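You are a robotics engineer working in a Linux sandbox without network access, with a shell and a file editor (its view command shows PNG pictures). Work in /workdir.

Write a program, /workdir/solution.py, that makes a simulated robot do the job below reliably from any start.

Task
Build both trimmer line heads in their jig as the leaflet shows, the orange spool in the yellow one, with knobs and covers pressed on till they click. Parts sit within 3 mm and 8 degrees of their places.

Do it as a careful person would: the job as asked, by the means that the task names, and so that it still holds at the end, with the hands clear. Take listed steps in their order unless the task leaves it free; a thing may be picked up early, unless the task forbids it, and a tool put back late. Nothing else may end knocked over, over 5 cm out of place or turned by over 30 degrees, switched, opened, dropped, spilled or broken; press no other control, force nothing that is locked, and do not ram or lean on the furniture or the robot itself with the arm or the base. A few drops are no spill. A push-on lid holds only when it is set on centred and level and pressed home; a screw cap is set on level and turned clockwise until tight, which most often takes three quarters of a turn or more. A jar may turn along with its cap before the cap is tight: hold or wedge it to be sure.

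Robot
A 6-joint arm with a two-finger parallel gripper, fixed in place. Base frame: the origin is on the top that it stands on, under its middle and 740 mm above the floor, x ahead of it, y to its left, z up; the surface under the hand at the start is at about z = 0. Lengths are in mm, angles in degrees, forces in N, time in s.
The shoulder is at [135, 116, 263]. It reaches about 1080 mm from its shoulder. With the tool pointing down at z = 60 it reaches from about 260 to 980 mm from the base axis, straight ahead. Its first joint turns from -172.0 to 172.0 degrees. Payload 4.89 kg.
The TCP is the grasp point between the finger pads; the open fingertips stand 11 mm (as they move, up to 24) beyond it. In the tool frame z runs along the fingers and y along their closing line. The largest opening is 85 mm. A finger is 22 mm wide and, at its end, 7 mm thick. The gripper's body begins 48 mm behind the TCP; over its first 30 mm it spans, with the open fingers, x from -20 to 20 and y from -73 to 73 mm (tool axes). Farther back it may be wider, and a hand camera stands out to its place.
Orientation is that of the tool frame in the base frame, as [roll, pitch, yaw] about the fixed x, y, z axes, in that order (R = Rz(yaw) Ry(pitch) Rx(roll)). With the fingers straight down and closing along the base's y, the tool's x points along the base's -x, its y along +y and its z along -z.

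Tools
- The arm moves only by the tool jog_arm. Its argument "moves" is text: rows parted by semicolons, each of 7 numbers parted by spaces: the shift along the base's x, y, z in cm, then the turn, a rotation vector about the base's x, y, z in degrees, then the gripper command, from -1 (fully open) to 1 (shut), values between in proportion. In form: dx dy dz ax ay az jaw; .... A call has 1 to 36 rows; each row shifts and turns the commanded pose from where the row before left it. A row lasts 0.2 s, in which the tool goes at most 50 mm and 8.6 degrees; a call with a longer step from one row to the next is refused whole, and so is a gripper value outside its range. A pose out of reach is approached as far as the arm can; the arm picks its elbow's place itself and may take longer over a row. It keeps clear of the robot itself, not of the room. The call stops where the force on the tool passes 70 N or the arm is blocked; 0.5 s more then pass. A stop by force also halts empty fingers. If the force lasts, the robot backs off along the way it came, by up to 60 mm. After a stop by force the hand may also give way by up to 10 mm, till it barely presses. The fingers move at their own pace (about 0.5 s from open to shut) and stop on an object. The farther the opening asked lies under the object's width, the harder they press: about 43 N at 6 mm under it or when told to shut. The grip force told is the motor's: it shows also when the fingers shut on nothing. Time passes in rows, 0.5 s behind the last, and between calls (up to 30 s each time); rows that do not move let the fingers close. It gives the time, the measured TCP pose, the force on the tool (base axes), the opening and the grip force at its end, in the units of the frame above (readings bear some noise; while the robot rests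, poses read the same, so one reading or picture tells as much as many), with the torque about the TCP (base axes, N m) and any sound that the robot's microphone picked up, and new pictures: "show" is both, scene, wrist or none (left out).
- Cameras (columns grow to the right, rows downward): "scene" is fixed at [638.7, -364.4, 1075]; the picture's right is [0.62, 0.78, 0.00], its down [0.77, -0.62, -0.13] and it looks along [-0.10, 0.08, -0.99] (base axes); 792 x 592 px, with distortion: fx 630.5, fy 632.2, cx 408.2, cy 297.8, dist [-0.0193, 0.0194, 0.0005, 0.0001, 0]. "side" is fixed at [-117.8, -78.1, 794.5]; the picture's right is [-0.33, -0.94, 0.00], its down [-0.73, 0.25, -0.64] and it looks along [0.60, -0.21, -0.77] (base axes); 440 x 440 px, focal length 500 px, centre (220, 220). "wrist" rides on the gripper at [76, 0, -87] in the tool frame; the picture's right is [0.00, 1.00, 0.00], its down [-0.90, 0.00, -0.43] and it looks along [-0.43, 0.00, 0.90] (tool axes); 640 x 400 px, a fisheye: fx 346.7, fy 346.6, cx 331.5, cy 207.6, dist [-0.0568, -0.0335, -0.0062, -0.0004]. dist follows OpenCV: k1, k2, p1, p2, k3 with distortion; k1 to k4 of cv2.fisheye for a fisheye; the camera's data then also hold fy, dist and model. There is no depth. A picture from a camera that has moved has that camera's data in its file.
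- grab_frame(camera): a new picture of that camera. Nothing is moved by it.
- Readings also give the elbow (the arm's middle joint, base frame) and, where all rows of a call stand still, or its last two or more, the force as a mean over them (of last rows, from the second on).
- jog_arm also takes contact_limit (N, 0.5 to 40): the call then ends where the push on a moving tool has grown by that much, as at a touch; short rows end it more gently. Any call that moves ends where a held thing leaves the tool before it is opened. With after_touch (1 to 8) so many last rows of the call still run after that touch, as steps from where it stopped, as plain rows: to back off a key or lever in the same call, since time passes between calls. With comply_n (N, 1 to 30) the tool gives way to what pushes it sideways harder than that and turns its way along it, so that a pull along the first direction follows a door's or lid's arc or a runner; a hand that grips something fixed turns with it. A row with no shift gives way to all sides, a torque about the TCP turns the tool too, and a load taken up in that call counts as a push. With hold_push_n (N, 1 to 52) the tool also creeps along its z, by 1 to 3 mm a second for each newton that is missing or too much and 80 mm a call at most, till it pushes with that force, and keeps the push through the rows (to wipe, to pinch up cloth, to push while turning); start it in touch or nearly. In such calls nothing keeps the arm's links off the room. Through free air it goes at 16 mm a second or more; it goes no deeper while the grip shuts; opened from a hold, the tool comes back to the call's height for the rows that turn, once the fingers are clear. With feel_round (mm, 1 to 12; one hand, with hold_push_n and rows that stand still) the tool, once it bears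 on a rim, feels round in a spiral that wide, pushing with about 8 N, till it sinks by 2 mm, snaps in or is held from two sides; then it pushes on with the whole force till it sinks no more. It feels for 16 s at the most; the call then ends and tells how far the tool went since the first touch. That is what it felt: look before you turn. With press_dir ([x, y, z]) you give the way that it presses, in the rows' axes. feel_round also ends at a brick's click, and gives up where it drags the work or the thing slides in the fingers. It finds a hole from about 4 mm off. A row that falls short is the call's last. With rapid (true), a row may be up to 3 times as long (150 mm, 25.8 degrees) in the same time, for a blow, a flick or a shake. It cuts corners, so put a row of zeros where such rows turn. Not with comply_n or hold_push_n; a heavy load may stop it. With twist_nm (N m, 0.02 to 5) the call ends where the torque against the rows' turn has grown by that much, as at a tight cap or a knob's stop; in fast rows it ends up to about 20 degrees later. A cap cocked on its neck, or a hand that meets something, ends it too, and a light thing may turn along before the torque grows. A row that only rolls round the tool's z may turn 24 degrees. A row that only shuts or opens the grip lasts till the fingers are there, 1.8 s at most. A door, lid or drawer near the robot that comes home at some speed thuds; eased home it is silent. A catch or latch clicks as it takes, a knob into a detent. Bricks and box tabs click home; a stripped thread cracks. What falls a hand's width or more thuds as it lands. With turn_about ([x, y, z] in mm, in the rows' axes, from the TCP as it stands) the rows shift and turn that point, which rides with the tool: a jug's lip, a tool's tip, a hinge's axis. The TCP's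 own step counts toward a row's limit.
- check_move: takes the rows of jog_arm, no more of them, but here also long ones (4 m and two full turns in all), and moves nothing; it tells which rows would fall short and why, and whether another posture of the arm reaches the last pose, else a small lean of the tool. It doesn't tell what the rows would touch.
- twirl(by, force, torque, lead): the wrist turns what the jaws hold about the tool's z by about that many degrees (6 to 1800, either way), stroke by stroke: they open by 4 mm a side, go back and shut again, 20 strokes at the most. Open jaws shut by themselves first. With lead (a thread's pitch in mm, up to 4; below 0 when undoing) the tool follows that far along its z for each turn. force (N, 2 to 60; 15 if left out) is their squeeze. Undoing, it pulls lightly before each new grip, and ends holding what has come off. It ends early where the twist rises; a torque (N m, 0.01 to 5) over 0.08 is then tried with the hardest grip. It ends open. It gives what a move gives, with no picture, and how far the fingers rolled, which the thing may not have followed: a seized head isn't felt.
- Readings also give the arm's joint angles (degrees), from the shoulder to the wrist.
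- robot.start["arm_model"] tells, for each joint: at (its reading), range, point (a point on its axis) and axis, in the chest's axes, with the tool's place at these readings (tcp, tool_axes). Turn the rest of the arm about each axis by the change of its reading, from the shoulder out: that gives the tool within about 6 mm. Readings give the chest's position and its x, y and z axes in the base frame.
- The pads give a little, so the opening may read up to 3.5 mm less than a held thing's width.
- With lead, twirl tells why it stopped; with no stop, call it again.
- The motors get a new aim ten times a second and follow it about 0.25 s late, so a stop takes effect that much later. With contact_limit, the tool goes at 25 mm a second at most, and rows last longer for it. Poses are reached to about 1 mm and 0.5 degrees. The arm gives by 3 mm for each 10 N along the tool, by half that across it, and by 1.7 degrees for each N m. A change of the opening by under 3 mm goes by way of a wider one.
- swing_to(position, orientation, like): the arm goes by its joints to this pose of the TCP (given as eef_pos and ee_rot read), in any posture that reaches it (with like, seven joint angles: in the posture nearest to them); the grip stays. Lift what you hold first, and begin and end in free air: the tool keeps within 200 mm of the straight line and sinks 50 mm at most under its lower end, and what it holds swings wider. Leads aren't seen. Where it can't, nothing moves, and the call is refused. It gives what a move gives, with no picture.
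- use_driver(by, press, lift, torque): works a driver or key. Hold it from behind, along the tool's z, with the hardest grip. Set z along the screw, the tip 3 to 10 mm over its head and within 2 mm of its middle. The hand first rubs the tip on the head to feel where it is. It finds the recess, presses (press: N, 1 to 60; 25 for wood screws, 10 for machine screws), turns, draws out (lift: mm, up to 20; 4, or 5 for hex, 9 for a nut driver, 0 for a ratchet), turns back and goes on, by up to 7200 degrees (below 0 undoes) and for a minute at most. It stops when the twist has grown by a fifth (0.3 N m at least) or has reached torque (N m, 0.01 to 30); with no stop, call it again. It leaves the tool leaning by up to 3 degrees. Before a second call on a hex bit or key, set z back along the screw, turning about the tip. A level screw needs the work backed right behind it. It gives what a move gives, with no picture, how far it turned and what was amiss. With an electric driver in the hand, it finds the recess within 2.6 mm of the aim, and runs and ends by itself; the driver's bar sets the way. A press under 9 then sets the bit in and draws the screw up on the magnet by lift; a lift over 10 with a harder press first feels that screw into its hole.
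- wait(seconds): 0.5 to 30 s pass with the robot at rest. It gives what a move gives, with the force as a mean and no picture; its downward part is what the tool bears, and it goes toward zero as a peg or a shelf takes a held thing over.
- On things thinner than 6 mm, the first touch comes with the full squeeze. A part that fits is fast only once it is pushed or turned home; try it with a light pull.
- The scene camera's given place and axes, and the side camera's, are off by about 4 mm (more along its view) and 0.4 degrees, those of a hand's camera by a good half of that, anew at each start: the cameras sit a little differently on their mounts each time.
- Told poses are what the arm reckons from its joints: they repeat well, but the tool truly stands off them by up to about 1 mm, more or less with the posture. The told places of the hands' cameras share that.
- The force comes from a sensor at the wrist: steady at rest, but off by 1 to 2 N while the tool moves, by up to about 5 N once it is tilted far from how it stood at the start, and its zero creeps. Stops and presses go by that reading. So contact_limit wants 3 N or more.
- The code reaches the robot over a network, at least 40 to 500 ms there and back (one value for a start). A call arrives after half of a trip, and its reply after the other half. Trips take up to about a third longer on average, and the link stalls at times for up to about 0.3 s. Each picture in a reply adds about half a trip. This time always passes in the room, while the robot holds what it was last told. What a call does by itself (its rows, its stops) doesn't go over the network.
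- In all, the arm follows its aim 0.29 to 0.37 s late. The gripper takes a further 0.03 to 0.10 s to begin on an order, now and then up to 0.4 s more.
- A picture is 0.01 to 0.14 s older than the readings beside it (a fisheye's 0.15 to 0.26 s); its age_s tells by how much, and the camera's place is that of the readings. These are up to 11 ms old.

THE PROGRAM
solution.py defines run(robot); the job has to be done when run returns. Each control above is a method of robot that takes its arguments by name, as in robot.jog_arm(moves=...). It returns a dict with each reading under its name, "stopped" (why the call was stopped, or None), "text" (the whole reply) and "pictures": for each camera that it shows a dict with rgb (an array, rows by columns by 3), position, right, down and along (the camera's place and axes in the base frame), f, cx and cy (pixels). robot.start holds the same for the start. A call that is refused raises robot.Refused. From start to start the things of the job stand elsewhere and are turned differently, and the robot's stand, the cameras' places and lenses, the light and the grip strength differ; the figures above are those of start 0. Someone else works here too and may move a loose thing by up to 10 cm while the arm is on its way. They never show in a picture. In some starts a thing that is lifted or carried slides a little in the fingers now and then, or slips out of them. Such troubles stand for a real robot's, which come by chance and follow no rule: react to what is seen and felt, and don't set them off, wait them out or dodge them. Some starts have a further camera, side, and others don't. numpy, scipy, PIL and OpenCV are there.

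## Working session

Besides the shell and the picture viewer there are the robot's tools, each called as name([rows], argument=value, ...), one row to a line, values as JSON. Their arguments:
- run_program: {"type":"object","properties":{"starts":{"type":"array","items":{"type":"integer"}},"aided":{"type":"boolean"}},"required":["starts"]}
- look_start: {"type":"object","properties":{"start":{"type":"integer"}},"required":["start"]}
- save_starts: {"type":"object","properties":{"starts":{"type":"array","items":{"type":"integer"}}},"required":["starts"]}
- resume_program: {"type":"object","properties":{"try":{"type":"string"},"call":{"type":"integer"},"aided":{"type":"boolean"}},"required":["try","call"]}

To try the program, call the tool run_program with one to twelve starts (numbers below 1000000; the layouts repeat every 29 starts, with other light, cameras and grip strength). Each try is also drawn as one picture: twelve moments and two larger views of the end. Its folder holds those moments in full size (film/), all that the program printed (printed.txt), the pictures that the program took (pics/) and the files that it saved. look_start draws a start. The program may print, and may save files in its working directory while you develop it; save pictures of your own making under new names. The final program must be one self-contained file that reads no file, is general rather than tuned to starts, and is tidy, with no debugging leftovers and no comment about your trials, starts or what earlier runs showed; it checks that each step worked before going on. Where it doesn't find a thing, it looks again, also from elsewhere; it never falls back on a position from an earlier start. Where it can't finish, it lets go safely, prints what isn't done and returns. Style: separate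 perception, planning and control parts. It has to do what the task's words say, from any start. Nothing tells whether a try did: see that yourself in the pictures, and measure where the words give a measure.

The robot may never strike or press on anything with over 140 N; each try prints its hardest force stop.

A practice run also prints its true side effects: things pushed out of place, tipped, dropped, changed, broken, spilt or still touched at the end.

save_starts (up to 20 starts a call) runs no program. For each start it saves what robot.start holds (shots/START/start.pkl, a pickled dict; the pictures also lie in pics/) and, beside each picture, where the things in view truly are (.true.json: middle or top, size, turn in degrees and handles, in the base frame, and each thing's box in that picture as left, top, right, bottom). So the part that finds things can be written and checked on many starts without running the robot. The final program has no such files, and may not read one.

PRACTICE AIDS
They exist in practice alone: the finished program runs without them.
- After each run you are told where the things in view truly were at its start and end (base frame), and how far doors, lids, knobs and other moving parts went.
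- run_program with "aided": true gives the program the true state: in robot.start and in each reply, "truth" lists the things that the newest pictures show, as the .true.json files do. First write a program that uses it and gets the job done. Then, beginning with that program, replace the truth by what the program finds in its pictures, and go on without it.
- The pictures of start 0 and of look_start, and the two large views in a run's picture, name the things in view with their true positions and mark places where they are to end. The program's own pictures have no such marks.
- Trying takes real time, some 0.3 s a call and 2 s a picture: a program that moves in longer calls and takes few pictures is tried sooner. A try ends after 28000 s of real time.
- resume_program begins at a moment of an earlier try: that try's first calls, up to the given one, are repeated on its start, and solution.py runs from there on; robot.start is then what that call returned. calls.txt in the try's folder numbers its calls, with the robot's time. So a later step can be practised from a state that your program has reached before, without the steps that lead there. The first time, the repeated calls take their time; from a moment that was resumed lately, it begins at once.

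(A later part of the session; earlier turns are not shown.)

```bash
cd /workdir && cat src/10*
```

```text
# ======================================================================================
# Perception
# ======================================================================================

TABLE_COLOUR = np.array([112.0, 140.0, 104.0], np.float32)   # every picture is balanced to this


def ramp(values, low, high):
    return np.clip((values - low) / (high - low), 0, 1)


def ray_hits_box(origin, ends, low, high):
    """Which of the lines from the origin to the ends pass through the box."""
    along = ends - origin
    along = np.where(abs(along) < 1e-9, 1e-9, along)
    first, second = (np.asarray(low) - origin) / along, (np.asarray(high) - origin) / along
    enter, leave = np.minimum(first, second).max(axis=-1), np.maximum(first, second).min(axis=-1)
    return (enter < leave) & (enter < 1) & (leave > 0)


def told_camera(picture):
    camera = pose(picture["position"])
    camera[:3, :3] = Rotation.from_matrix(np.stack([picture[axis] for axis in ("right", "down", "along")], axis=1)).as_matrix()
    return camera


class View:
    """One picture with its camera. The hand camera is placed by the tool pose and its mount on the tool."""

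    def __init__(self, picture, tool=None, opening=0.0, mount=None):
        self.tool, self.opening = tool, opening
        self.camera = told_camera(picture) if mount is None else tool @ mount
        self.focal = np.array([picture["f"], picture.get("fy", picture["f"])])
        self.centre = np.array([picture["cx"], picture["cy"]])
        self.fisheye = picture.get("model") == "fisheye"
        self.dist = np.asarray(picture.get("dist", np.zeros(5)), float)
        self._read_colours(np.ascontiguousarray(picture["rgb"], np.uint8))

    def _read_colours(self, rgb):
        hsv = cv2.cvtColor(rgb, cv2.COLOR_RGB2HSV)
        green = cv2.inRange(hsv, (32, 25, 40), (85, 130, 255)) > 0
        table = np.median(rgb[green], axis=0) if green.sum() > 2000 else TABLE_COLOUR
        self.image = cv2.GaussianBlur(rgb.astype(np.float32) * np.float32(TABLE_COLOUR / table), (0, 0), 0.7)
        hue, self.saturation, value = cv2.split(cv2.cvtColor(self.image, cv2.COLOR_RGB2HSV))
        self.hue, self.value = wrap(hue - 100) + 100, value
        small = cv2.resize(np.uint8(np.clip(value, 0, 255)), None, fx=0.125, fy=0.125, interpolation=cv2.INTER_AREA)
        around = cv2.resize(cv2.medianBlur(small, 25), value.shape[::-1]).astype(np.float32)
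        table = (ramp(self.hue, 80, 92) * ramp(self.hue, 150, 135) * ramp(self.saturation, 0.1, 0.17)
                 * ramp(self.saturation, 0.42, 0.34) * ramp(value / (around + 1), 0.3, 0.42))
        red, green, blue = cv2.split(self.image)
        metal = ramp((red + blue) / 2 - 0.77 * green, 5, 26) * ramp(self.saturation, 0.55, 0.4)
        self.tints = {
            "table": table, "thing": 1 - table, "metal": metal,
            "paper": (1 - table) * ramp(value, 90, 120) * ramp(self.saturation, 0.45, 0.3),
            "yellow": ramp(self.hue, 25, 33) * ramp(self.hue, 90, 78) * ramp(self.saturation, 0.15, 0.4),
            "red": ramp(self.hue, -45, -30) * ramp(self.hue, 20, 10) * ramp(self.saturation, 0.1, 0.35)}
        scale = 1 / (8 * (self.image.mean(axis=2, keepdims=True) + 40))
        across, down = (cv2.Sobel(self.image, cv2.CV_32F, *way) * scale for way in ((1, 0), (0, 1)))
        self.structure = np.dstack([(a * b).sum(axis=2) for a, b in ((across, across), (across, down), (down, down))])

    def blurred(self, pixels):
        """The same view with wider edges, for coarse searches."""
        view = copy.copy(self)
        view.structure = cv2.GaussianBlur(self.structure, (0, 0), pixels)
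        return view

    @property
    def eye(self):
        return self.camera[:3, 3]

    def project(self, points, camera=None):
        local = apply(inverse(self.camera if camera is None else camera), points)
        flat, k = local[..., :2], self.dist
        if self.fisheye:
            off_axis = length(flat) + 1e-9
            angle = np.minimum(np.arctan2(off_axis, local[..., 2]), 1.3)
            flat = flat * (angle * np.polyval([*k[3::-1], 1], angle ** 2) / off_axis)[..., None]
        else:
            flat = np.clip(flat / np.maximum(local[..., 2:], 1.0), -1.5, 1.5)
            flat = flat * np.polyval([k[4], k[1], k[0], 1], (flat ** 2).sum(axis=-1, keepdims=True))
        return flat * self.focal + self.centre

    def pixel_size(self, point):
        return length(point - self.eye) / self.focal[0]

    def shows(self, points):
        """Which points lie in the picture, and behind neither the fingers nor the plinth."""
        pixels = self.project(points)
        shown = (pixels > 3).all(axis=-1) & (pixels < np.array(self.value.shape[::-1]) - 4).all(axis=-1)
        shown &= ~ray_hits_box(self.eye, points, *PLINTH)
        if self.tool is None:
            return shown
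        shown &= length(pixels - self.centre) < 315
        to_tool = inverse(self.tool)
        eye, ends = apply(to_tool, self.eye), apply(to_tool, points)
        shown &= eye[0] - ends[..., 0] < 1.04 * (ends[..., 2] - eye[2])       # beyond lies the hand's body
        ends[..., 1] = abs(ends[..., 1])
        gap, tip = self.opening / 2 - 0.5, fingertip(self.opening)
        for low, high in (((-12, gap, tip - 38), (12, gap + 10, tip + 1.5)),
                          ((-10, gap, tip - 40), (10, gap + 19, tip - 5)),
                          ((-21, gap - 1, -80), (21, 76, tip - 34))):
            shown &= ~ray_hits_box(eye, ends, low, high)
        return shown

    def sample(self, layer, pixels):
        """The layer's values at these pixels, of which there may be a list or a table."""
        pixels = np.asarray(pixels, np.float32)
        table = pixels if pixels.ndim == 3 else pixels[None]
        values = cv2.remap(layer, table, None, cv2.INTER_LINEAR, borderMode=cv2.BORDER_REPLICATE)
        return values if pixels.ndim == 3 else values[0]

    def edge_strength(self, pixels, normals):
        """From 0 to 1: how clearly an edge with that normal passes through each pixel."""
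        uu, uv, vv = np.moveaxis(self.sample(self.structure, pixels), -1, 0)
        u, v = normals[..., 0], normals[..., 1]
        across = np.maximum(uu * u * u + 2 * uv * u * v + vv * v * v, 0)
        contrast = np.maximum(np.sqrt(across) - np.sqrt(np.maximum(uu + vv - across, 0)), 0)
        return contrast / (contrast + 0.06)


# ---- Fitting shapes to pictures --------------------------------------------------------

def in_sight(view, shape, frame, local_points, blockers=(), beyond=0.0):
    """Which points of a thing the view shows; blockers are shapes with poses that may hide them.

    With beyond, the line of sight has to stay free that far behind the points.
    """
    points = apply(frame, local_points)
    shown = view.shows(points)
    rays = points[:, None] + unit(view.eye - points)[:, None] * np.arange(0.8 - beyond, 85, 1.0)[:, None]
    for other, where in [(shape, frame), *blockers]:
        shown &= ~other.solid(apply(inverse(where), rays)).any(axis=1)
    return shown


def visible_edges(view, shape, frame, blockers=()):
    """The edge points that the view shows: in the thing's frame, as pixels, and their normals."""
    edges = shape.edges_from(apply(inverse(frame), view.eye))
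    edges = edges[in_sight(view, shape, frame, edges[:, :3], blockers)]
    pixels = view.project(apply(frame, edges[:, :3]))
    tangents = view.project(apply(frame, edges[:, :3] + edges[:, 3:] * 0.2)) - pixels
    clear = length(tangents) > 0.04 / view.pixel_size(frame[:3, 3])
    return edges[clear, :3], pixels[clear], unit(tangents[clear])[:, ::-1] * [1, -1]


def shifted_pixels(view, points, shifts):
    """For each small shift, the pixels of the points."""
    pixels = view.project(points)
    slopes = np.stack([view.project(points + axis) - pixels for axis in np.eye(3)])
    return np.float32(pixels) + np.tensordot(np.float32(shifts), np.float32(slopes), 1)


def likeness(view, shape, frame, shifts=np.zeros((1, 3)), blockers=(), tinted=True):
    """From 0 to 1, for each shift of the pose: how much the picture looks like the shape there."""
    def mean_tint(local_points, beyond=0.0):
        shown = apply(frame, local_points[in_sight(view, shape, frame, local_points, blockers, beyond)])
        return view.sample(view.tints[shape.tint], shifted_pixels(view, shown, shifts)).mean(axis=1) if len(shown) > 2 else 0.5

    points, _, normals = visible_edges(view, shape, frame, blockers)
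    if len(points) < 0.2 * len(shape.edges):
        return np.zeros(len(shifts))
    edges = view.edge_strength(shifted_pixels(view, apply(frame, points), shifts), normals).mean(axis=1)
    if not tinted or shape.inside is None:
        return edges
    return 0.65 * edges + 0.35 * (mean_tint(shape.inside) - mean_tint(shape.outside, 30))


def evidence(view, shape, frame, shifts=np.zeros((1, 3)), blockers=()):
    """For each shift of the pose: how much of the picture's edges the shape explains, less what it claims in vain."""
    points, pixels, normals = visible_edges(view, shape, frame, blockers)
    if not len(points):
        return np.zeros(len(shifts))
    spacing = length(shape.edges[1, :3] - shape.edges[0, :3]) / view.pixel_size(frame[:3, 3])
    offsets = pixels[:, None] - pixels
    across = (offsets * normals).sum(axis=-1)
    overlap = np.exp(-(across / 1.8) ** 2 - ((offsets ** 2).sum(axis=-1) - across ** 2) / spacing ** 2) * (normals @ normals.T) ** 2
    strengths = view.edge_strength(shifted_pixels(view, apply(frame, points), shifts), np.float32(normals))
    return (strengths - 0.25) @ (spacing * view.pixel_size(frame[:3, 3]) / overlap.sum(axis=1))


def scan(view, shape, frames, reach, axes=np.eye(3)[:2], **options):
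    """The best of the poses, each tried at shifts of up to reach along two axes, and its likeness."""
    count = int(np.ceil(reach / (1.1 * view.pixel_size(frames[0][:3, 3]))))
    steps = np.linspace(-reach, reach, 2 * min(count, 24) + 1)
    shifts = np.array(list(itertools.product(steps, steps))) @ axes
    best, best_score = frames[0], -1.0
    for frame in frames:
        scores = likeness(view, shape, frame, shifts, **options)
        if scores.max() > best_score:
            best, best_score = shifted(frame, shifts[scores.argmax()]), float(scores.max())
    return best, best_score


def match_edges(view, shape, frame, width, blockers=()):
    """Pairs edge points of the shape with the picture's edges within width pixels of them."""
    points, pixels, normals = visible_edges(view, shape, frame, blockers)
    if not len(points):
        return points, pixels, normals, np.zeros(0)
    offsets = np.arange(-width - 1, width + 1.01, 0.25)
    profiles = view.sample(view.image, pixels[:, None] + normals[:, None] * offsets[:, None])
    slopes, offsets = length(profiles[:, 4:] - profiles[:, :-4]), offsets[3:-3]
    left, middle, right = slopes[:, :-2], slopes[:, 1:-1], slopes[:, 2:]
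    peaks = np.where((middle >= left) & (middle >= right), middle, 0)
    chosen = np.arange(len(points)), (np.sqrt(peaks) * np.exp(-(offsets / width) ** 2)).argmax(axis=1)
    bend = np.minimum(left[chosen] - 2 * middle[chosen] + right[chosen], -1e-6)
    found = offsets[chosen[1]] + 0.25 * np.clip(0.5 * (left[chosen] - right[chosen]) / bend, -1, 1)
    contrast = peaks[chosen] / (profiles.mean(axis=(1, 2)) + 40)
    return points, pixels + normals * found[:, None], normals, ramp(contrast, 0.015, 0.12)


def solve(match, residuals, spreads, widths):
    """Robust Gauss-Newton steps, matching edges anew at each search width.

    The unknowns start at zero, and are expected to lie within about their spreads of it.
    """
    spreads = np.asarray(spreads, float)
    unknowns = np.zeros(len(spreads))
    for width in widths:
        matches = match(unknowns, width)
        strength = np.concatenate([weights for *_, weights in matches])
        for _ in range(2):
            misses = residuals(unknowns, matches)
            slopes = np.stack([(residuals(unknowns + step, matches) - misses) * 100
                               for step in np.eye(len(spreads)) / 100], axis=1)
            weighted = slopes.T * strength / (1 + (misses / (0.2 * width + 0.1)) ** 2)
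            unknowns -= np.linalg.solve(weighted @ slopes + np.diag(spreads ** -2),
                                        weighted @ misses + unknowns * spreads ** -2)
    return unknowns


def edge_misses(view, frame, matches, camera=None):
    points, pixels, normals, _ = matches
    return ((view.project(apply(frame, points), camera) - pixels) * normals).sum(axis=1)


ON_TABLE = (3, 3, 0.01, 0.01, 0.01, 8)      # spreads of a fit: along, then about, the thing's axes
ON_TABLE_TWO_VIEWS = (3, 3, 0.7, 0.01, 0.01, 8)
ANY_WAY = (2, 2, 2, 3, 3, 3)


def fit(views, shape, frame, spreads=ON_TABLE, widths=(3, 2, 1.5, 1.5), blockers=()):
    """Refines a pose so that the shape's edges fall on those in the views."""
    def moved(unknowns):
        return frame @ pose(unknowns[:3], unknowns[3:])

    def match(unknowns, width):
        return [match_edges(view, shape, moved(unknowns), width, blockers) for view in views]

    def residuals(unknowns, matches):
        return np.concatenate([edge_misses(view, moved(unknowns), pairs) for view, pairs in zip(views, matches)])

    return moved(solve(match, residuals, spreads, widths))


def calibrate(views, jig, mount):
    """Refines the jig's pose and the hand camera's mount, from views all round the jig."""
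    def as_seen(view):
        frame = jig
        for reach, depths in ((12, range(-15, 16, 3)), (3, range(-2, 3))):
            frame, _ = scan(view, JIG, [shifted(frame, depth * UP) for depth in depths], reach)
        return fit([view], JIG, frame, (3, 3, 3, 0.3, 0.3, 2))

    def placed(unknowns):
        return jig @ upright(*unknowns[6:8], yaw=unknowns[8]), mount @ pose(unknowns[:3], unknowns[3:6])

    def match(unknowns, width):
        if width > 3:
            return first_matches
        frame, camera = placed(unknowns)
        for view in views:
            view.camera = view.tool @ camera
        return [match_edges(view, JIG, frame, width) for view in views]

    def residuals(unknowns, matches):
        frame, camera = placed(unknowns)
        return np.concatenate([edge_misses(view, frame, pairs, view.tool @ camera) for view, pairs in zip(views, matches)])

    first_matches = [match_edges(view, JIG, as_seen(view), 1.5) for view in views]
    return placed(solve(match, residuals, (2, 2, 3, 0.1, 0.1, 0.1, 10, 10, 3), (40, 15, 5, 3, 2, 1.5, 1.5)))


# ---- Finding things --------------------------------------------------------------------

class TopView:
    """A view redrawn from above, as if all that it shows lay at one height."""

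    def __init__(self, view, middle, half, height, step=2.0):
        self.view, self.step = view, step
        steps = np.arange(-half, half + 0.1, step)
        x, y = np.meshgrid(middle[0] + steps, middle[1] + steps)
        self.points = np.dstack([x, y, np.full_like(x, height)])
        self.pixels = view.project(self.points)
        self.known = view.shows(self.points).astype(np.float32)

    def mean(self, tint, outer, inner=0.0, least_known=0.45):
        """The mean tint over a disc or ring round each place; NaN where too little of it is known."""
        steps = np.arange(-np.ceil(outer / self.step), np.ceil(outer / self.step) + 1) * self.step
        radius = np.hypot(*np.meshgrid(steps, steps))
        kernel = np.float32((radius <= outer) & (radius >= inner))
        tinted = self.view.sample(self.view.tints[tint], self.pixels) * self.known
        total, known = (cv2.filter2D(layer, -1, kernel / kernel.sum(), borderType=cv2.BORDER_CONSTANT)
                        for layer in (tinted, self.known))
        return np.where(known > least_known, total / np.maximum(known, least_known), np.nan)

    def peaks(self, scores, least, spacing, count=12):
        """The places of the highest scores, best first."""
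        scores, found = np.nan_to_num(scores, nan=-1.0), []
        while len(found) < count and scores.max() > least:
            row, column = np.unravel_index(scores.argmax(), scores.shape)
            found.append(self.points[row, column])
            cv2.circle(scores, (int(column), int(row)), int(spacing / self.step), -1.0, -1)
        return found


def find_jig(views):
    """The jig's pose, from its yellow and its red ring, or None."""
    best, best_score = None, 0.3
    for view in views:
        top = TopView(view, (300, -250), 800, RING_TOP, 2.5)
        rings = {}
        for colour in ("yellow", "red"):
            scores = top.mean(colour, 49, 42) - top.mean(colour, 35) - top.mean("table", 35) - top.mean(colour, 62, 55)
            rings[colour] = top.peaks(scores, 0.08, 40, 4)
        for colour, side in (("yellow", 1), ("red", -1)):
            for ring in rings[colour]:
                frames = [upright(*ring[:2], yaw=yaw) @ pose((-side * RING_X, 0, 0)) for yaw in range(0, 360, 3)]
                plain = [view.sample(view.tints["table"], view.project(apply(frame, JIG.edges[::4, :3] * [1, 0.6, 1]))).mean()
                         for frame in frames]
                frames = [frame for frame, table in zip(frames, plain) if table < min(plain) + 0.05 < 0.2]
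                if frames:
                    frame = fit([view], JIG, scan(view, JIG, frames, 4)[0])
                    score = likeness(view, JIG, frame)[0] * view.shows(apply(frame, JIG.edges[:, :3])).mean()
                    if score > best_score and rings_match(view, frame):
                        best, best_score = frame, score
    return best


def rings_match(view, jig):
    """Whether the jig's yellow and red ring are where this pose has them."""
    first, second = (view.project(apply(jig, spots(arc(45.7, RING_TOP, 40, x=x)))) for x in (RING_X, -RING_X))
    lead = view.tints["yellow"] - view.tints["red"]
    return view.sample(lead, first).mean() - view.sample(lead, second).mean() > 0.3


def find_leaflet(views, jig, guess=None):
    """The pose of the leaflet that stands behind the jig, from the borders of its face, or None.

    A guess is refined, as far as the views allow.
    """
    slope = unit(np.array([0, LEAFLET_DEPTH, LEAFLET_HEIGHT]))
    along, up = np.linspace(-200, 200, 16)[:, None] * [1.0, 0, 0], np.linspace(10, 130, 8)[:, None] * slope

    def score(frames, inset):
        borders = [(along, slope)] + [(up + [side * LEAFLET_HALF, 0, 0], np.array([-side, 0, 0])) for side in (1, -1)]
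        total = np.zeros((len(frames), 3))
        for index, (points, inward) in enumerate(borders):
            inner, outer = ((points + way * inset * inward) @ frames[:, :3, :3].transpose(0, 2, 1) + frames[:, None, :3, 3]
                            for way in (1, -1))
            for view in views:
                paper, table = view.tints["paper"], view.tints["table"]
                match = view.sample(paper, view.project(inner)) * view.sample(table, view.project(outer))
                total[:, index] += (match * view.shows(inner) * view.shows(outer)).mean(axis=1)
        return total

    best = jig @ upright(0, -280, yaw=180) if guess is None else guess
    stages = [((260, 170, 8), (41, 35, 5), 9), ((24, 16, 3), (13, 13, 7), 4), ((5, 4, 0.8), (7, 7, 5), 2)]
    for halves, counts, inset in stages[:2] if guess is None else stages[1:]:
        grid = itertools.product(*(np.linspace(-half, half, count) for half, count in zip(halves, counts)))
        frames = np.array([best @ upright(x, y, yaw=yaw) for x, y, yaw in grid])
        scores = score(frames, inset)
        chosen = (scores @ [2, 1, 1] - 0.001 * length(frames[:, :3, 3] - best[:3, 3])).argmax()
        best = frames[chosen]
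    front, left, right = scores[chosen]
    return best if front > 0.4 and (guess is not None or max(left, right) > 0.3) else guess


def behind_leaflet(view, leaflet, points):
    """Which points the leaflet hides or covers."""
    slope = np.degrees(np.arctan2(LEAFLET_HEIGHT, LEAFLET_DEPTH))
    to_face = inverse(leaflet @ pose(turn=(slope, 0, 0)))
    size = np.hypot(LEAFLET_DEPTH, LEAFLET_HEIGHT)
    hidden = ray_hits_box(apply(to_face, view.eye), apply(to_face, points),
                          (-LEAFLET_HALF - 7, -7, -4), (LEAFLET_HALF + 7, size + 7, 4))
    local = apply(inverse(leaflet), points)
    return hidden | ((abs(local[..., 0]) < LEAFLET_HALF + 7) & (local[..., 1] > -5))


def colour_of(view, kind, frame):
    """The part's colour: empty for the kinds that have but one, None if it is not this kind's."""
    shown = kind.shape.inside[in_sight(view, kind.shape, frame, kind.shape.inside)]
    if len(shown) < 0.6 * len(kind.shape.inside):
        return None
    pixels = view.project(apply(frame, shown))
    hue, saturation, value = (view.sample(layer, pixels) for layer in (view.hue, view.saturation, view.value))
    if kind.name == "knob":
        return "" if np.median(value) < 85 and np.median(saturation) < 0.45 else None
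    if kind.name in ("eyelet", "spring"):
        return "" if np.median(saturation) < 0.4 else None
    hue = np.median(hue[saturation >= np.median(saturation)])
    if np.percentile(saturation, 80) < 0.12 or np.median(value) < 35:
        return None
    if kind.name == "spool":
        stem = view.sample(view.saturation, view.project(apply(frame, spots(arc(5, 39, 8)))))
        return None if np.median(stem) > 0.3 else "orange" if 5 < hue < 60 else "green" if 95 < hue < 160 else None
    return "red" if -45 < hue < 20 else "yellow" if 25 < hue < 90 else None


def recognise(view, kind, place, reach):
    """The upright part of this kind that fits best within reach of the place, or None."""
    turns = range(0, 180, 10) if kind.name == "eyelet" else [0]
    frame, _ = scan(view, kind.shape, [upright(*place[:2], yaw=yaw) for yaw in turns], reach)
    if kind.name == "housing":
        frame, _ = scan(view, kind.shape, [frame @ pose(turn=(0, 0, yaw)) for yaw in range(0, 180, 3)], 0.8)
    frame = fit([view], kind.shape, frame)
    colour = colour_of(view, kind, frame)
    if colour is None:
        return None
    return Part(kind, colour, frame, float(likeness(view, kind.shape, frame)[0]), view.pixel_size(frame[:3, 3]))


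def identify(view, kinds, place, reach):
    """The upright part of one of these kinds that stands within reach of the place, or None."""
    parts = [recognise(view, kind, place, reach) for kind in kinds]
    return max((part for part in parts if part and part.score > part.kind.least_score), key=lambda part: part.score, default=None)


def find_parts(view, jig, leaflet, middle, half):
    """The loose, upright parts that the view shows in a square round the middle."""
    top = TopView(view, middle, half + 60, 12.0)
    on_jig = abs(apply(inverse(jig), top.points)[..., :2]) < PLATE_HALF + 2
    top.known *= ~on_jig.all(axis=-1) & ~behind_leaflet(view, leaflet, top.points)
    found = []
    for names, radius, margin, fill, reach in ((("housing", "cover"), 43, 16, 0.6, 12), (("spool",), 29, 16, 0.3, 14),
                                               (("knob",), 16, 13, 0.7, 8), (("eyelet", "spring"), 10, 10, 0.25, 6)):
        bare = top.mean("table", radius + margin + 8, radius + margin, least_known=0.5)
        scores = top.mean("thing", radius, least_known=0.8) * ramp(bare, 0.55, 0.8)
        for place in top.peaks(scores, fill, 2 * radius, count=16):
            if max(abs(place[:2] - middle[:2])) < half and all(apart(pose(place), part.pose) > part.kind.radius + 5 for part in found):
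                found += filter(None, [identify(view, [KINDS[name] for name in names], place, reach)])
    return found


def attitudes(kind):
    """Ways in which a part may be turned, about 12 degrees apart."""
    if kind.name == "eyelet":
        return [pose(turn=(0, 0, yaw)) @ pose(turn=lean) @ pose(turn=face) for face in ((0, 0, 0), (90, 0, 0), (0, 90, 0))
                for lean in ((0, 0, 0), (25, 0, 0), (-25, 0, 0), (0, 25, 0), (0, -25, 0)) for yaw in range(0, 180, 10)]
    most = 90 if kind.reversible else 60 if kind.radius > 40 else 180
    return [pose(turn=tilt * heading(side)) for tilt in np.linspace(0, most, most // 12 + 1)
            for side in np.linspace(0, 360, int(1.5 + 29 * np.sin(np.radians(tilt))), endpoint=False)]


def merit(views, part, blockers=()):
    return np.mean([evidence(view, part.kind.whole, part.pose, blockers=blockers)[0] for view in views])


def find_lying(views, kind, place, blockers=()):
    """The part of this kind, turned in any way near the place, that best explains the views; or None."""
    shape, step, reach = kind.whole, 0.4 + 0.05 * kind.radius, 10 + 0.4 * kind.radius
    coarse = [view.blurred(0.45 * step / view.pixel_size(place)) for view in views]
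    across, nudges = np.arange(-reach, reach + 0.1, step), (-step / 2, 0, step / 2)
    wide = np.array(list(itertools.product(across, across, (-14, 0, 14))))
    deep = np.array(list(itertools.product(nudges, nudges, np.arange(-40, 41, step))))
    parts = []
    for view in coarse:
        axes = np.array([(1, 0, 0), (0, 1, 0), (view.eye - place) / (view.eye - place)[2]])
        trials = []
        for turn in attitudes(kind):
            frame = pose(place) @ turn @ pose(-kind.height / 2 * UP)
            scores = evidence(view, shape, frame, wide @ axes)
            trials.append((scores.max(), shifted(frame, wide[scores.argmax()] @ axes)))
        for _, frame in sorted(trials, key=lambda trial: -trial[0])[:10]:
            scores = sum(evidence(other, shape, frame, deep @ axes) for other in coarse)
            frame = fit(views, shape, shifted(frame, deep[scores.argmax()] @ axes), (2, 2, 2, 6, 6, 6), (5, 4, 3, 2, 1.5), blockers)
            score = np.mean([likeness(other, shape, frame, blockers=blockers)[0] for other in views])
            parts.append(Part(kind, "", frame, score, astray=True))
    parts = [part for part in parts if part.score > 0.33 and -5 < part.hull[:, 2].min() < 70]
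    best = max(parts, key=lambda part: merit(views, part, blockers), default=None)
    note('lying', best and (best.middle, tilt_of(best.pose), best.score, merit(views, best, blockers) / kind.radius))  #dev
    return best if best and merit(views, best, blockers) > 0.8 * kind.radius else None


def find_strays(view, jig, leaflet, parts, before=None):
    """The places on the table, and the radii, of patches that are neither table nor jig nor one of these parts.

    Given an earlier view from the same place, they are the things that have come since, on the jig too.
    """
    top = TopView(view, view.eye, 1.1 * view.eye[2], 0.0, 1.5)

    def covered(frame, half, height):
        return ray_hits_box(apply(inverse(frame), view.eye), apply(inverse(frame), top.points), (*-half, -3), (*half, height + 2))

    known = (top.known > 0) & ~behind_leaflet(view, leaflet, top.points)
    strange = known & (view.sample(view.tints["thing"], top.pixels) > 0.5)
    if before is None:
        strange &= ~covered(jig, PLATE_HALF + 3, PLATE_TOP)
        for part in parts:
            strange &= ~covered(part.pose, np.full(2, part.kind.radius + 2), part.kind.height)
    else:
        new, old = (each.sample(each.image, each.project(top.points)) for each in (view, before))
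        change = np.maximum(cv2.erode(old, None) - new, new - cv2.dilate(old, None))
        strange &= (change > 8 + 0.1 * np.minimum(new, old)).any(axis=-1)
    _, _, boxes, middles = cv2.connectedComponentsWithStats(np.uint8(cv2.blur(np.float32(strange), (11, 11)) > 0.22))
    strays = []
    for (left, upper, width, height, area), (column, row) in zip(boxes[1:], middles[1:]):
        round_it = np.pad(known, 8)[upper:upper + height + 16, left:left + width + 16]
        if round_it.mean() > 0.85:
            strays.append((top.points[int(row), int(column)], top.step * np.sqrt(area / np.pi)))
    return strays


def held_pose(view, part):
    """Where in the tool frame the held part is, if it hangs as deep and as level as it did; and its likeness there."""
    shape, frame = part.kind.shape, view.tool @ part.pose
    turns = range(-12, 13, 2) if part.kind.name == "housing" else [0]      # its round post may turn in the fingers
    across = np.outer((1, 0.2), (1, 1, 1)) * (Rotation.from_euler("z", yaw_of(view.tool), degrees=True).as_matrix().T[:2])
    frame, _ = scan(view, shape, [frame @ pose(turn=(0, 0, turn)) for turn in turns], 3.0, across, tinted=False)
    frame = fit([view], shape, frame, (1, 1, 0.01, 0.01, 0.01, 3 if len(turns) > 1 else 0.01))
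    return inverse(view.tool) @ frame, likeness(view, shape, frame, tinted=False)[0]


def table_test(view):
    """A test of whether the view shows bare table within a radius of each place."""
    def is_bare(places, radius):
        disc = np.vstack([spots(arc(share * radius, 0, 14)) for share in (0.15, 0.45, 0.75, 1.0)])
        points = places[:, None] + disc
        tints = view.sample(view.tints["table"], view.project(points))
        return (tints.mean(axis=1) > 0.9) & view.shows(points).all(axis=1)
    return is_bare
```

```bash
cd /workdir && cat src/20*
```

```text
# ======================================================================================
# Planning
# ======================================================================================

CLEARANCE = 7.0
FULL_OPENING = 85.0
CAMERA_SEAT = np.array([76.0, 0.0, -87.0])      # in the tool frame
SHOULDER = np.array([60.0, 0.0, 263.0])         # on the first joint's axis
UPPER_ARM, FOREARM, SIDE_STEP, WRIST_LINK, HAND_LENGTH = 425.0, 392.0, 134.0, 100.0, 242.0


def straight(start, goal, step):
    """Poses along the line to the goal, at most step mm and 8 degrees apart."""
    shift, turn = goal[:3, 3] - start[:3, 3], turn_between(start, goal)
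    count = int(max(1, np.ceil(length(shift) / step), np.ceil(length(turn) / 8.0)))
    turned = shifted(start, -start[:3, 3])
    return [pose(start[:3, 3] + shift * share, turn * share) @ turned for share in np.arange(1, count + 1) / count]


def arm_posture(tools):
    """For each tool pose: whether it is in reach, the hand's unwrapped yaw, and spheres round the links."""
    tool_x, tool_z = tools[:, :3, 0], tools[:, :3, 2]
    wrist = tools[:, :3, 3] - HAND_LENGTH * tool_z - SHOULDER
    base_turn = np.degrees(np.arctan2(wrist[:, 1], wrist[:, 0]) - np.arcsin(SIDE_STEP / np.maximum(length(wrist[:, :2]), SIDE_STEP)))
    outward = np.stack([np.cos(np.radians(base_turn)), np.sin(np.radians(base_turn)), 0 * base_turn], axis=1)
    sideways = np.cross(UP, outward)
    link = unit(np.cross(sideways, tool_z))
    roll = np.degrees(np.arctan2((np.cross(link, tool_x) * tool_z).sum(axis=1), (link * tool_x).sum(axis=1)))
    forearm_end = wrist + WRIST_LINK * link - SIDE_STEP * sideways
    out, span = (forearm_end * outward).sum(axis=1), length(forearm_end)
    rise = np.arctan2(forearm_end[:, 2], out) + np.arccos(
        np.clip((UPPER_ARM ** 2 + span ** 2 - FOREARM ** 2) / (2 * UPPER_ARM * span), -1, 1))
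    elbow = UPPER_ARM * (np.cos(rise)[:, None] * outward + np.sin(rise)[:, None] * UP)
    in_reach = (out > 125) & (span < UPPER_ARM + FOREARM - 14) & (abs(base_turn) < 165) & (abs(roll) < 168)
    links = [forearm_end + share * (elbow - forearm_end) for share in np.linspace(0, 1, 9)]
    links += [forearm_end + share * SIDE_STEP * sideways for share in (0.5, 1)]
    return in_reach, base_turn + 180 - roll, np.stack(links, axis=1) + SHOULDER


def hand_spheres(opening):
    """Centres and radii of spheres that cover the hand, in the tool frame; the first ten are the fingers'."""
    gap, tip = opening / 2, fingertip(opening)
    finger = np.array([(-6, gap + 4, tip - 5, 6), (6, gap + 4, tip - 5, 6), (0, gap + 7, tip - 18, 12),
                       (0, gap + 13, tip - 38, 17), (0, 44 + gap / 5, -62, 22)])
    body = [(0, 0, -75, 38), (0, 0, -112, 46), (0, 0, -155, 46), (0, 0, -198, 48), (0, 0, -242, 62),
            (88, 0, -105, 32), (52, 0, -118, 26), (-52, 0, -100, 27)]
    spheres = np.vstack([finger, finger * [1, -1, 1, 1], body])
    return spheres[:, :3], spheres[:, 3]


def finger_points(opening):
    """Points that fill the fingers and the front of the gripper's body, in the tool frame."""
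    gap, tip = opening / 2, fingertip(opening)
    boxes = [((-11, gap, tip - 37), (11, gap + 7, tip), (7, 3, 11)), ((-8, gap + 10, tip - 37), (8, gap + 12.5, tip - 6), (5, 2, 8)),
             ((-18, gap, tip - 50), (18, gap + 39, tip - 37), (8, 9, 2)), ((-20, 0, -78), (20, 73, -48), (5, 9, 2))]
    points = np.array([point for low, high, counts in boxes for point in itertools.product(*map(np.linspace, low, high, counts))])
    return np.vstack([points, points * [1, -1, 1]])


def box_distance(points, low, high):
    return length(np.maximum(np.maximum(low - points, points - high), 0))


class Room:
    """What the arm has to keep clear of."""

    def __init__(self, jig, leaflet):
        self.jig, self.leaflet = jig, leaflet
        self.loose = []         # the parts that have been seen on the table
        self.placed = []        # the parts in the jig

    def fixed_distance(self, points):
        """How far the points are from the leaflet, the wall behind it, and the robot's stand."""
        x, y, z = np.moveaxis(apply(inverse(self.leaflet), points), -1, 0)
        face = (z * LEAFLET_DEPTH - (y + 8) * LEAFLET_HEIGHT) / np.hypot(LEAFLET_DEPTH, LEAFLET_HEIGHT)
        outside = np.stack([np.maximum(np.maximum(face, -8 - y), z - LEAFLET_HEIGHT - 5), abs(x) - LEAFLET_HALF - 12], axis=-1)
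        leaflet = np.where(outside.max(axis=-1) > 0, length(np.maximum(outside, 0)), outside.max(axis=-1))
        wall = (points - apply(self.leaflet, (0, LEAFLET_DEPTH, 0))) @ self.jig[:3, 1]
        plinth = box_distance(points, PLINTH[0] * [1, 1, 0], PLINTH[1])
        column = np.maximum(length(points[..., :2] - SHOULDER[:2]) - 78, points[..., 2] - SHOULDER[2] - 80)
        return np.min([leaflet, wall, plinth, column, length(points[..., :2] - CAMERA_POST) - 25], axis=0)

    def clearance(self, tools, opening, without=None, fingers=True):
        """For each tool pose, the least gap between the arm and the room; far below zero if out of reach.

        Unless fingers is set, the fingers may reach in among the parts.
        """
        tools = np.asarray(tools)
        in_reach, _, links = arm_posture(tools)
        centres, radii = hand_spheres(opening)
        points = centres @ tools[:, :3, :3].transpose(0, 2, 1) + tools[:, None, :3, 3]
        gaps = box_distance(apply(inverse(self.jig), points), [*-PLATE_HALF, 0], [*PLATE_HALF, RING_TOP])
        for part in self.loose + self.placed:
            if part is not without:
                beside, above = length((points - part.middle)[..., :2]) - part.radius, points[..., 2] - part.top
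                gaps = np.minimum(gaps, np.hypot(np.maximum(beside, 0), np.maximum(above, 0)))
        gaps[:, 10:] = np.minimum(gaps[:, 10:], points[:, 10:, 2])
        gaps[:, :0 if fingers else 10] = np.inf
        gaps = (np.minimum(gaps, self.fixed_distance(points)) - radii).min(axis=1)
        return np.where(in_reach, np.minimum(gaps, self.fixed_distance(links).min(axis=1) - 60), -100.0)

    def solids(self, place, loose=True):
        """The shapes and poses of the things near a place, with or without the loose ones."""
        parts = [part for part in self.placed + self.loose * loose if length((part.middle - place)[:2]) < part.radius + 75]
        return [(JIG, self.jig)] + [(part.kind.shape, part.pose) for part in parts]

    def relief(self, place):
        """A function that gives the height of what lies under points near the place, with a small margin."""
        step, count = 0.7, 130
        across = np.arange(-count, count + 1) * step
        grid = np.stack(np.meshgrid(place[0] + across, place[1] + across, 0.0, indexing="ij"), axis=-1)[:, :, 0]
        heights = np.zeros(grid.shape[:2])
        for shape, frame in self.solids(place):
            ground = apply(inverse(frame), grid)
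            for z in np.arange(0.5, apply(frame, shape.edges[:, :3])[:, 2].max() + 25, 1.2):
                heights = np.maximum(heights, (z + 1.2) * shape.solid(ground + z * frame[2, :3]))
        heights = cv2.dilate(heights, cv2.getStructuringElement(cv2.MORPH_ELLIPSE, (5, 5)))

        def height_under(points):
            cells = np.clip(np.rint((points - place) / step).astype(int) + count, 0, 2 * count)
            return heights[cells[..., 0], cells[..., 1]]
        return height_under

    def is_free(self, places, radius):
        """Whether discs of that radius on the table touch nothing that is known."""
        gaps = np.minimum(self.fixed_distance(places * [1, 1, 0]),
                          box_distance(apply(inverse(self.jig), places)[..., :2], -PLATE_HALF, PLATE_HALF))
        for part in self.loose:
            gaps = np.minimum(gaps, length((places - part.middle)[..., :2]) - part.radius)
        return gaps > radius

    def travel_height(self):
        """A height at which anything passes over the parts, loose or placed."""
        return max([40.0] + [part.top for part in self.placed + self.loose]) + 9.0


def lowest_point(tool, opening, load=None):
    """The height of the lowest point of the fingertips, and of the held part if there is one."""
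    tips = apply(tool, [(x, y, fingertip(opening)) for x in (-11, 11) for y in (-opening / 2, opening / 2)])
    return np.vstack([tips, apply(tool, load.hull)] if load else [tips])[:, 2].min()


def unwrapped_yaw(tool):
    """The hand's yaw, counted on in full turns as far as the last joint has turned."""
    rough = arm_posture(tool[None])[1][0]
    return rough + wrap(yaw_of(tool) - rough)


def traverse(start, goal, bend):
    """Poses from start to goal, straight (bend 0) or round the base (bend 1), within the wrist's range."""
    ends = np.array([start[:3, 3], goal[:3, 3]]) - SHOULDER
    radii, bearings = length(ends[:, :2]), np.degrees(np.arctan2(ends[:, 1], ends[:, 0]))
    yaws = [unwrapped_yaw(start), unwrapped_yaw(goal)]
    first, last = (pose(turn=(0, 0, -yaw)) @ shifted(end, -end[:3, 3]) for yaw, end in zip(yaws, (start, goal)))
    tip = turn_between(first, last)
    way = length(ends[1] - ends[0]) * (1 + 0.7 * bend)
    count = int(np.ceil(max(1, way / 36, np.hypot(yaws[1] - yaws[0], length(tip)) / 7.5)))
    poses = []
    for share in np.arange(1, count + 1) / count:
        line = ends[0] + share * (ends[1] - ends[0])
        curve = np.interp(share, (0, 1), radii) * heading(np.interp(share, (0, 1), bearings)) + line[2] * UP
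        place = SHOULDER + line + bend * (curve - line)
        poses.append(pose(place, (0, 0, np.interp(share, (0, 1), yaws))) @ pose(turn=tip * share) @ first)
    return poses


def plan_route(room, start, goal, openings, load=None):
    """A path to the goal that is clear at each of the openings: up, across and down."""
    def raised(tool, height):
        return shifted(tool, max(0.0, height - lowest_point(tool, min(openings), load)) * UP)

    def gap(poses):
        gaps = [room.clearance(poses, opening).min() for opening in set(openings)]
        if load:
            gaps.append(room.fixed_distance(np.array([apply(tool, load.hull[::4]) for tool in poses])).min())
        return min(gaps)

    least = min(CLEARANCE, gap([raised(tool, room.travel_height()) for tool in (start, goal)]) - 1)
    for extra in (0, 30, 70, 130, 200, 270):
        height = room.travel_height() + extra
        first, last = raised(start, height), raised(goal, height)
        vias = [raised(hand_pose(apply(room.jig, (x, 60, 0)), yaw), height)
                for x in (0, -170, 170) for yaw in (yaw_of(goal), yaw_of(start), yaw_of(room.jig) + 90)]
        ways = itertools.chain((traverse(first, last, bend) for bend in (0, 1)),
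                               (traverse(first, via, 1) + traverse(via, last, 1) for via in vias))
        for way in ways:
            if gap(way) > least:
                rising = straight(start, first, 30) if first[2, 3] > start[2, 3] + 0.5 else []
                sinking = straight(last, goal, 30) if last[2, 3] > goal[2, 3] + 0.5 else []
                return rising + way + sinking
    raise Trouble("there is no clear way for the arm")


def travel_cost(start, tools):
    """Roughly the seconds that it takes to get to each tool pose."""
    turn = abs(arm_posture(tools)[1] - arm_posture(start[None])[1])
    return np.maximum(length(tools[:, :3, 3] - start[:3, 3]) / 180, turn / 38)


# ---- Grasps ----------------------------------------------------------------------------

LEANS = np.array([-33, -22, -11, 0, 13, 26, 39, 51])     # further over, the camera or the wrist meets the table
PAD_OFFSETS = (0, -3, 3, -6, 6, -8, 8, -9.5, 9.5, -11.5, 11.5, -13, 13)


@dataclass(eq=False)
class Grasp:
    """A way to take a part. Only a direct one serves to put it into the jig; after any other it is set down."""
    tool: np.ndarray
    opening: float
    least: float            # the range of the opening when the fingers have closed
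    most: float
    direct: bool = False
    release_lean: float = 0.0
    rights_it: bool = True  # let go at that lean, the part will stand

    def hover(self, part):
        """The pose over the grasp at which the fingers are clear of the part."""
        return shifted(self.tool, (part.top + 8.0 - lowest_point(self.tool, self.least)) * UP)

    def is_like(self, tool):
        return length(self.tool[:3, 3] - tool[:3, 3]) < 15 and length(turn_between(self.tool, tool)) < 10


def direct_grasps(room, part, start):
    """The clear grasps of a standing part from straight above, best first."""
    kind, width = part.kind, part.kind.grip_width
    turns = np.array([90, 270] if kind.name == "eyelet" else range(0, 360, 15))
    place = part.pose[:3, 3] + (kind.grip_height + fingertip(width)) * UP
    tools = np.array([hand_pose(place, yaw_of(part.pose) + turn) for turn in turns])
    gaps = np.min([room.clearance([shifted(tool, rise * UP) for tool in tools], width + 13, without=part) for rise in (0, 25, 50)], axis=0)
    askew = abs(wrap(turns - 90, 180)) * kind.keyed         # a lug is to face the camera
    costs = askew / 6 + travel_cost(start, tools) + np.maximum(25 - gaps, 0) / 2
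    return [Grasp(tools[index], width + 13, width - 3, width + 3, direct=True) for index in np.argsort(costs) if gaps[index] > CLEARANCE]


def pinches(part, handle, turn):
    """Grasps of one handle of the part with the tool turned like that, each with its cost; unchecked for room."""
    kind, (radius, low, high) = part.kind, handle
    held = inverse(turn) @ shifted(part.pose, -apply(part.pose, (low + high) / 2 * UP))
    core, skin = spots(segment(low * UP, high * UP, 12)), spots(circles(2.0, (radius, low), (radius, high)))
    squareness = max(abs(held[1, 2]), length(held[1, :2]))
    if kind.name == "eyelet":
        core, skin, squareness = np.vstack([core + [x, 0, 0] for x in (-4, 4)]), kind.whole.edges[:, :3], abs(held[1, :3]).max()
    core, width = apply(held, core), np.ptp(apply(held, skin)[:, 1])
    askew = np.degrees(np.arccos(min(squareness, 1.0)))
    leans = LEANS if askew < 10 else np.degrees(np.arcsin(turn[2:3, 0]))
    ups = np.stack([np.sin(np.radians(leans)), 0 * leans, -np.cos(np.radians(leans))], axis=1)
    upness = ups @ held[:3, 2]
    tilts = np.degrees(np.arccos(np.clip(abs(upness) if kind.reversible else upness, -1, 1)))
    costs = 2.5 * np.maximum(tilts - 7, 0) + 0.1 * abs(leans)
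    lean, up, tilt = (values[costs.argmin()] for values in (leans, ups, tilts))
    foot = (apply(held, kind.whole.edges[:, :3]) @ up).min()
    for side, depth, gap in itertools.product(PAD_OFFSETS, (-2, 0, 1.5, 3, 4.5, 6, 8, 11), (6.5, 4, 2.5)):
        overlap = np.mean((abs(core[:, :1] - side + [-3.5, 0, 3.5]) < 10) & (core[:, 2:] < depth - 1))
        fall = max(0.0, foot - (side * up[0] + depth * up[2] - 11 * abs(up[0]) - 1.5))
        if overlap > 0.21 and width + 2 * gap < FULL_OPENING:
            tool = shifted(turn, apply(part.pose, (low + high) / 2 * UP)) @ pose((side, 0, depth - fingertip(width)))
            grasp = Grasp(tool, width + 2 * gap, width - 4 if askew < 10 else 8, width + 3, False, lean, askew < 10 and tilt < 20)
            yield costs.min() + 1.5 * askew + 60 * max(0.8 - overlap, 0) + side ** 2 / 6 + 50 / gap + 4 * fall, grasp


def other_grasps(room, part, start):
    """The clear grasps of a part that lies in any way, best first: those after which it can be stood upright."""
    axes = part.pose[:3, :3].T[0 if part.kind.name == "eyelet" else 2:]
    level = axes[abs(axes[:, 2]).argmin()]
    turns = [hand_pose((0, 0, 0), np.degrees(np.arctan2(level[1], level[0])) + yaw, lean) for yaw in np.arange(0, 360, 7.5) for lean in LEANS]
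    rough = np.array([shifted(turn, part.middle - 10 * turn[:3, 2]) for turn in turns])
    costs = travel_cost(start, rough) + 0.25 * abs(np.resize(LEANS, len(turns)))
    usable = room.clearance(rough, part.kind.grip_width, fingers=False) > -12
    options = [(cost + costs[index], grasp) for index in np.flatnonzero(usable) for handle in part.kind.handles
               for cost, grasp in pinches(part, handle, turns[index])]
    height_under = room.relief(part.middle)
    fingers = functools.cache(finger_points)
    for cost, grasp in sorted(options, key=lambda option: option[0]):
        points = apply(grasp.tool, np.vstack([fingers(round(opening)) for opening in (grasp.opening, grasp.most + 2)]))
        if (points[:, 2] - height_under(points)).min() > 1.3:
            if room.clearance([shifted(grasp.tool, rise * UP) for rise in (0, 25, 50)], grasp.opening, fingers=False).min() > 4:
                note('   cost', cost)  #dev
                yield grasp


def plan_grasps(room, part, start):
    """The clear grasps of a part, best first."""
    if not part.astray:
        yield from direct_grasps(room, part, start)[:6]
    yield from other_grasps(room, part, start)


def plan_set_down(room, load, lean, start, opening, green):
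    """Tool poses with that lean that put the held part on a free place, from where it can be taken directly."""
    kind = load.kind
    places = apply(room.jig, np.array(list(itertools.product(np.arange(-360, 361, 24), np.arange(-168, 241, 24), [0]))))
    places = places[room.is_free(places, kind.radius + 28) & green(places, kind.radius + 14)]
    places = places[np.argsort(length(places - start[:3, 3]) + 0.6 * length(places - room.jig[:3, 3]))]
    for place, turn in itertools.product(places[:80], (0, 45, -45, 90, -90, 135, -135, 180)):
        tool = hand_pose((0, 0, 0), yaw_of(start) + turn, lean)
        tool = shifted(tool, (place - apply(tool, load.middle)) * [1, 1, 0] - lowest_point(tool, opening, load) * UP)
        if room.clearance([tool, shifted(tool, 50 * UP)], opening + 10).min() > 5:
            standing = Part(kind, load.colour, upright(*place[:2], yaw=yaw_of(tool @ load.pose)))
            if len(direct_grasps(room, standing, tool)) > (0 if kind.name == "eyelet" else 12):
                yield tool


# ---- Viewpoints ------------------------------------------------------------------------

def in_field(tools, points):
    """For each tool pose and point: whether the hand camera sees it well, past the fingers."""
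    rays = points - (tools[:, :3, :3] @ CAMERA_SEAT + tools[:, :3, 3])[:, None]
    x, y, z = np.moveaxis(rays @ tools[:, :3, :3], -1, 0)
    angle = np.degrees(np.arctan2(-x, z))
    return (angle > 0) & (angle < 31) & (abs(y) < 0.8 * z) & (length(rays) < 380) & (length(rays[..., :2]) < -rays[..., 2])


def plan_view(room, point, near, opening, slant=(0, 0, 0)):
    """A clear tool pose, not far from near, from which the camera looks down on the point with about that slant."""
    slants = np.array([slant] + [size * heading(side) for size in (0.1, 0.25, 0.42, 0.6) for side in range(0, 360, 30)])
    eyes = point + np.vstack([distance * unit(UP + slants) for distance in (195, 240)])
    hidden = sum(ray_hits_box(point + 42 * heading(side), eyes, *PLINTH) for side in range(0, 360, 90))
    eye_costs = 12 * length(np.tile(slants, (2, 1)) - slant) + length(eyes - point) / 20 + 3 * hidden
    tools, costs = [], []
    for turn, lean in itertools.product(range(-150, 181, 30), (0, 12, 24, 36, -12)):
        turned = hand_pose((0, 0, 0), yaw_of(near) + turn, lean)
        x, y, z = ((point - eyes) @ turned[:3, :3]).T
        angle = np.degrees(np.arctan2(-x, z))
        for index in np.flatnonzero((angle > 6) & (angle < 26) & (abs(y) < 0.5 * z)):
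            tools.append(shifted(turned, eyes[index] - apply(turned, CAMERA_SEAT)))
            costs.append(eye_costs[index] + abs(angle[index] - 14) / 8 + abs(lean) / 24)
    tools = np.array(tools)
    costs = costs + travel_cost(near, tools) + 1000 * (room.clearance(tools, opening) < CLEARANCE)
    if costs.min() > 1000:
        raise Trouble("there is no clear viewpoint")
    return tools[costs.argmin()]


def plan_overlook(room, start):
    """A tool pose from which the camera sees the whole jig."""
    tools = np.array([hand_pose(apply(room.jig, (0, 0, 185)), yaw_of(room.jig) + turn) for turn in (90, -90, 60, -60, 120, -120)])
    costs = travel_cost(start, tools) + [0, 0, 9, 9, 9, 9] + 1000 * (room.clearance(tools, FULL_OPENING) < CLEARANCE)
    return tools[costs.argmin()]


def calibration_poses(jig):
    """Views of the jig from all round: near ones as when a part is put in, and far ones that show the leaflet's corners."""
    near = [(turn, (x, 0, 48)) for turn, x in ((0, RING_X), (90, RING_X), (90, -RING_X), (180, -RING_X), (270, -RING_X), (270, RING_X))]
    far = [(0, (-100, -50, 170)), (180, (100, -50, 170))]
    return [hand_pose(apply(jig, place), yaw_of(jig) + turn) for turn, place in near + far]


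class Search:
    """Keeps track of where on the table parts may still be unseen, and picks the next viewpoint."""

    def __init__(self, room):
        self.room = room
        cells = np.array(list(itertools.product(np.arange(-560, 561, 35), np.arange(-385, 386, 35), [10.0])))
        free = room.is_free(apply(room.jig, cells), 5)
        self.cells = apply(room.jig, cells[free])
        self.unseen = 1 / (1 + (cells[free, 0] / 380) ** 6 + (cells[free, 1] / 240) ** 6)
        grid = itertools.product(range(-480, 481, 80), range(-240, 321, 80), range(0, 360, 45), (-10, 15))
        tools = np.array([hand_pose(apply(room.jig, (x, y, 185)), yaw_of(room.jig) + yaw, lean) for x, y, yaw, lean in grid])
        self.tools = tools[room.clearance(tools, FULL_OPENING) > 3 * CLEARANCE]
        self.fields = in_field(self.tools, self.cells)

    def suspect(self, place):
        """Something may have moved to somewhere round this place."""
        self.unseen = np.maximum(self.unseen, 4 / (1 + (length(self.cells[:, :2] - place[:2]) / 100) ** 5))

    def next_viewpoint(self, start):
        index = (self.fields @ self.unseen / (8 + travel_cost(start, self.tools))).argmax()
        tool = self.tools[index]
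        self.unseen[self.fields[index]] *= 0.5
        self.tools, self.fields = np.delete(self.tools, index, axis=0), np.delete(self.fields, index, axis=0)
        return tool

    def note(self, view):
        seen = in_field(view.tool[None], self.cells)[0] & view.shows(self.cells)
        self.unseen[seen & ~behind_leaflet(view, self.room.leaflet, self.cells)] *= 0.06
```

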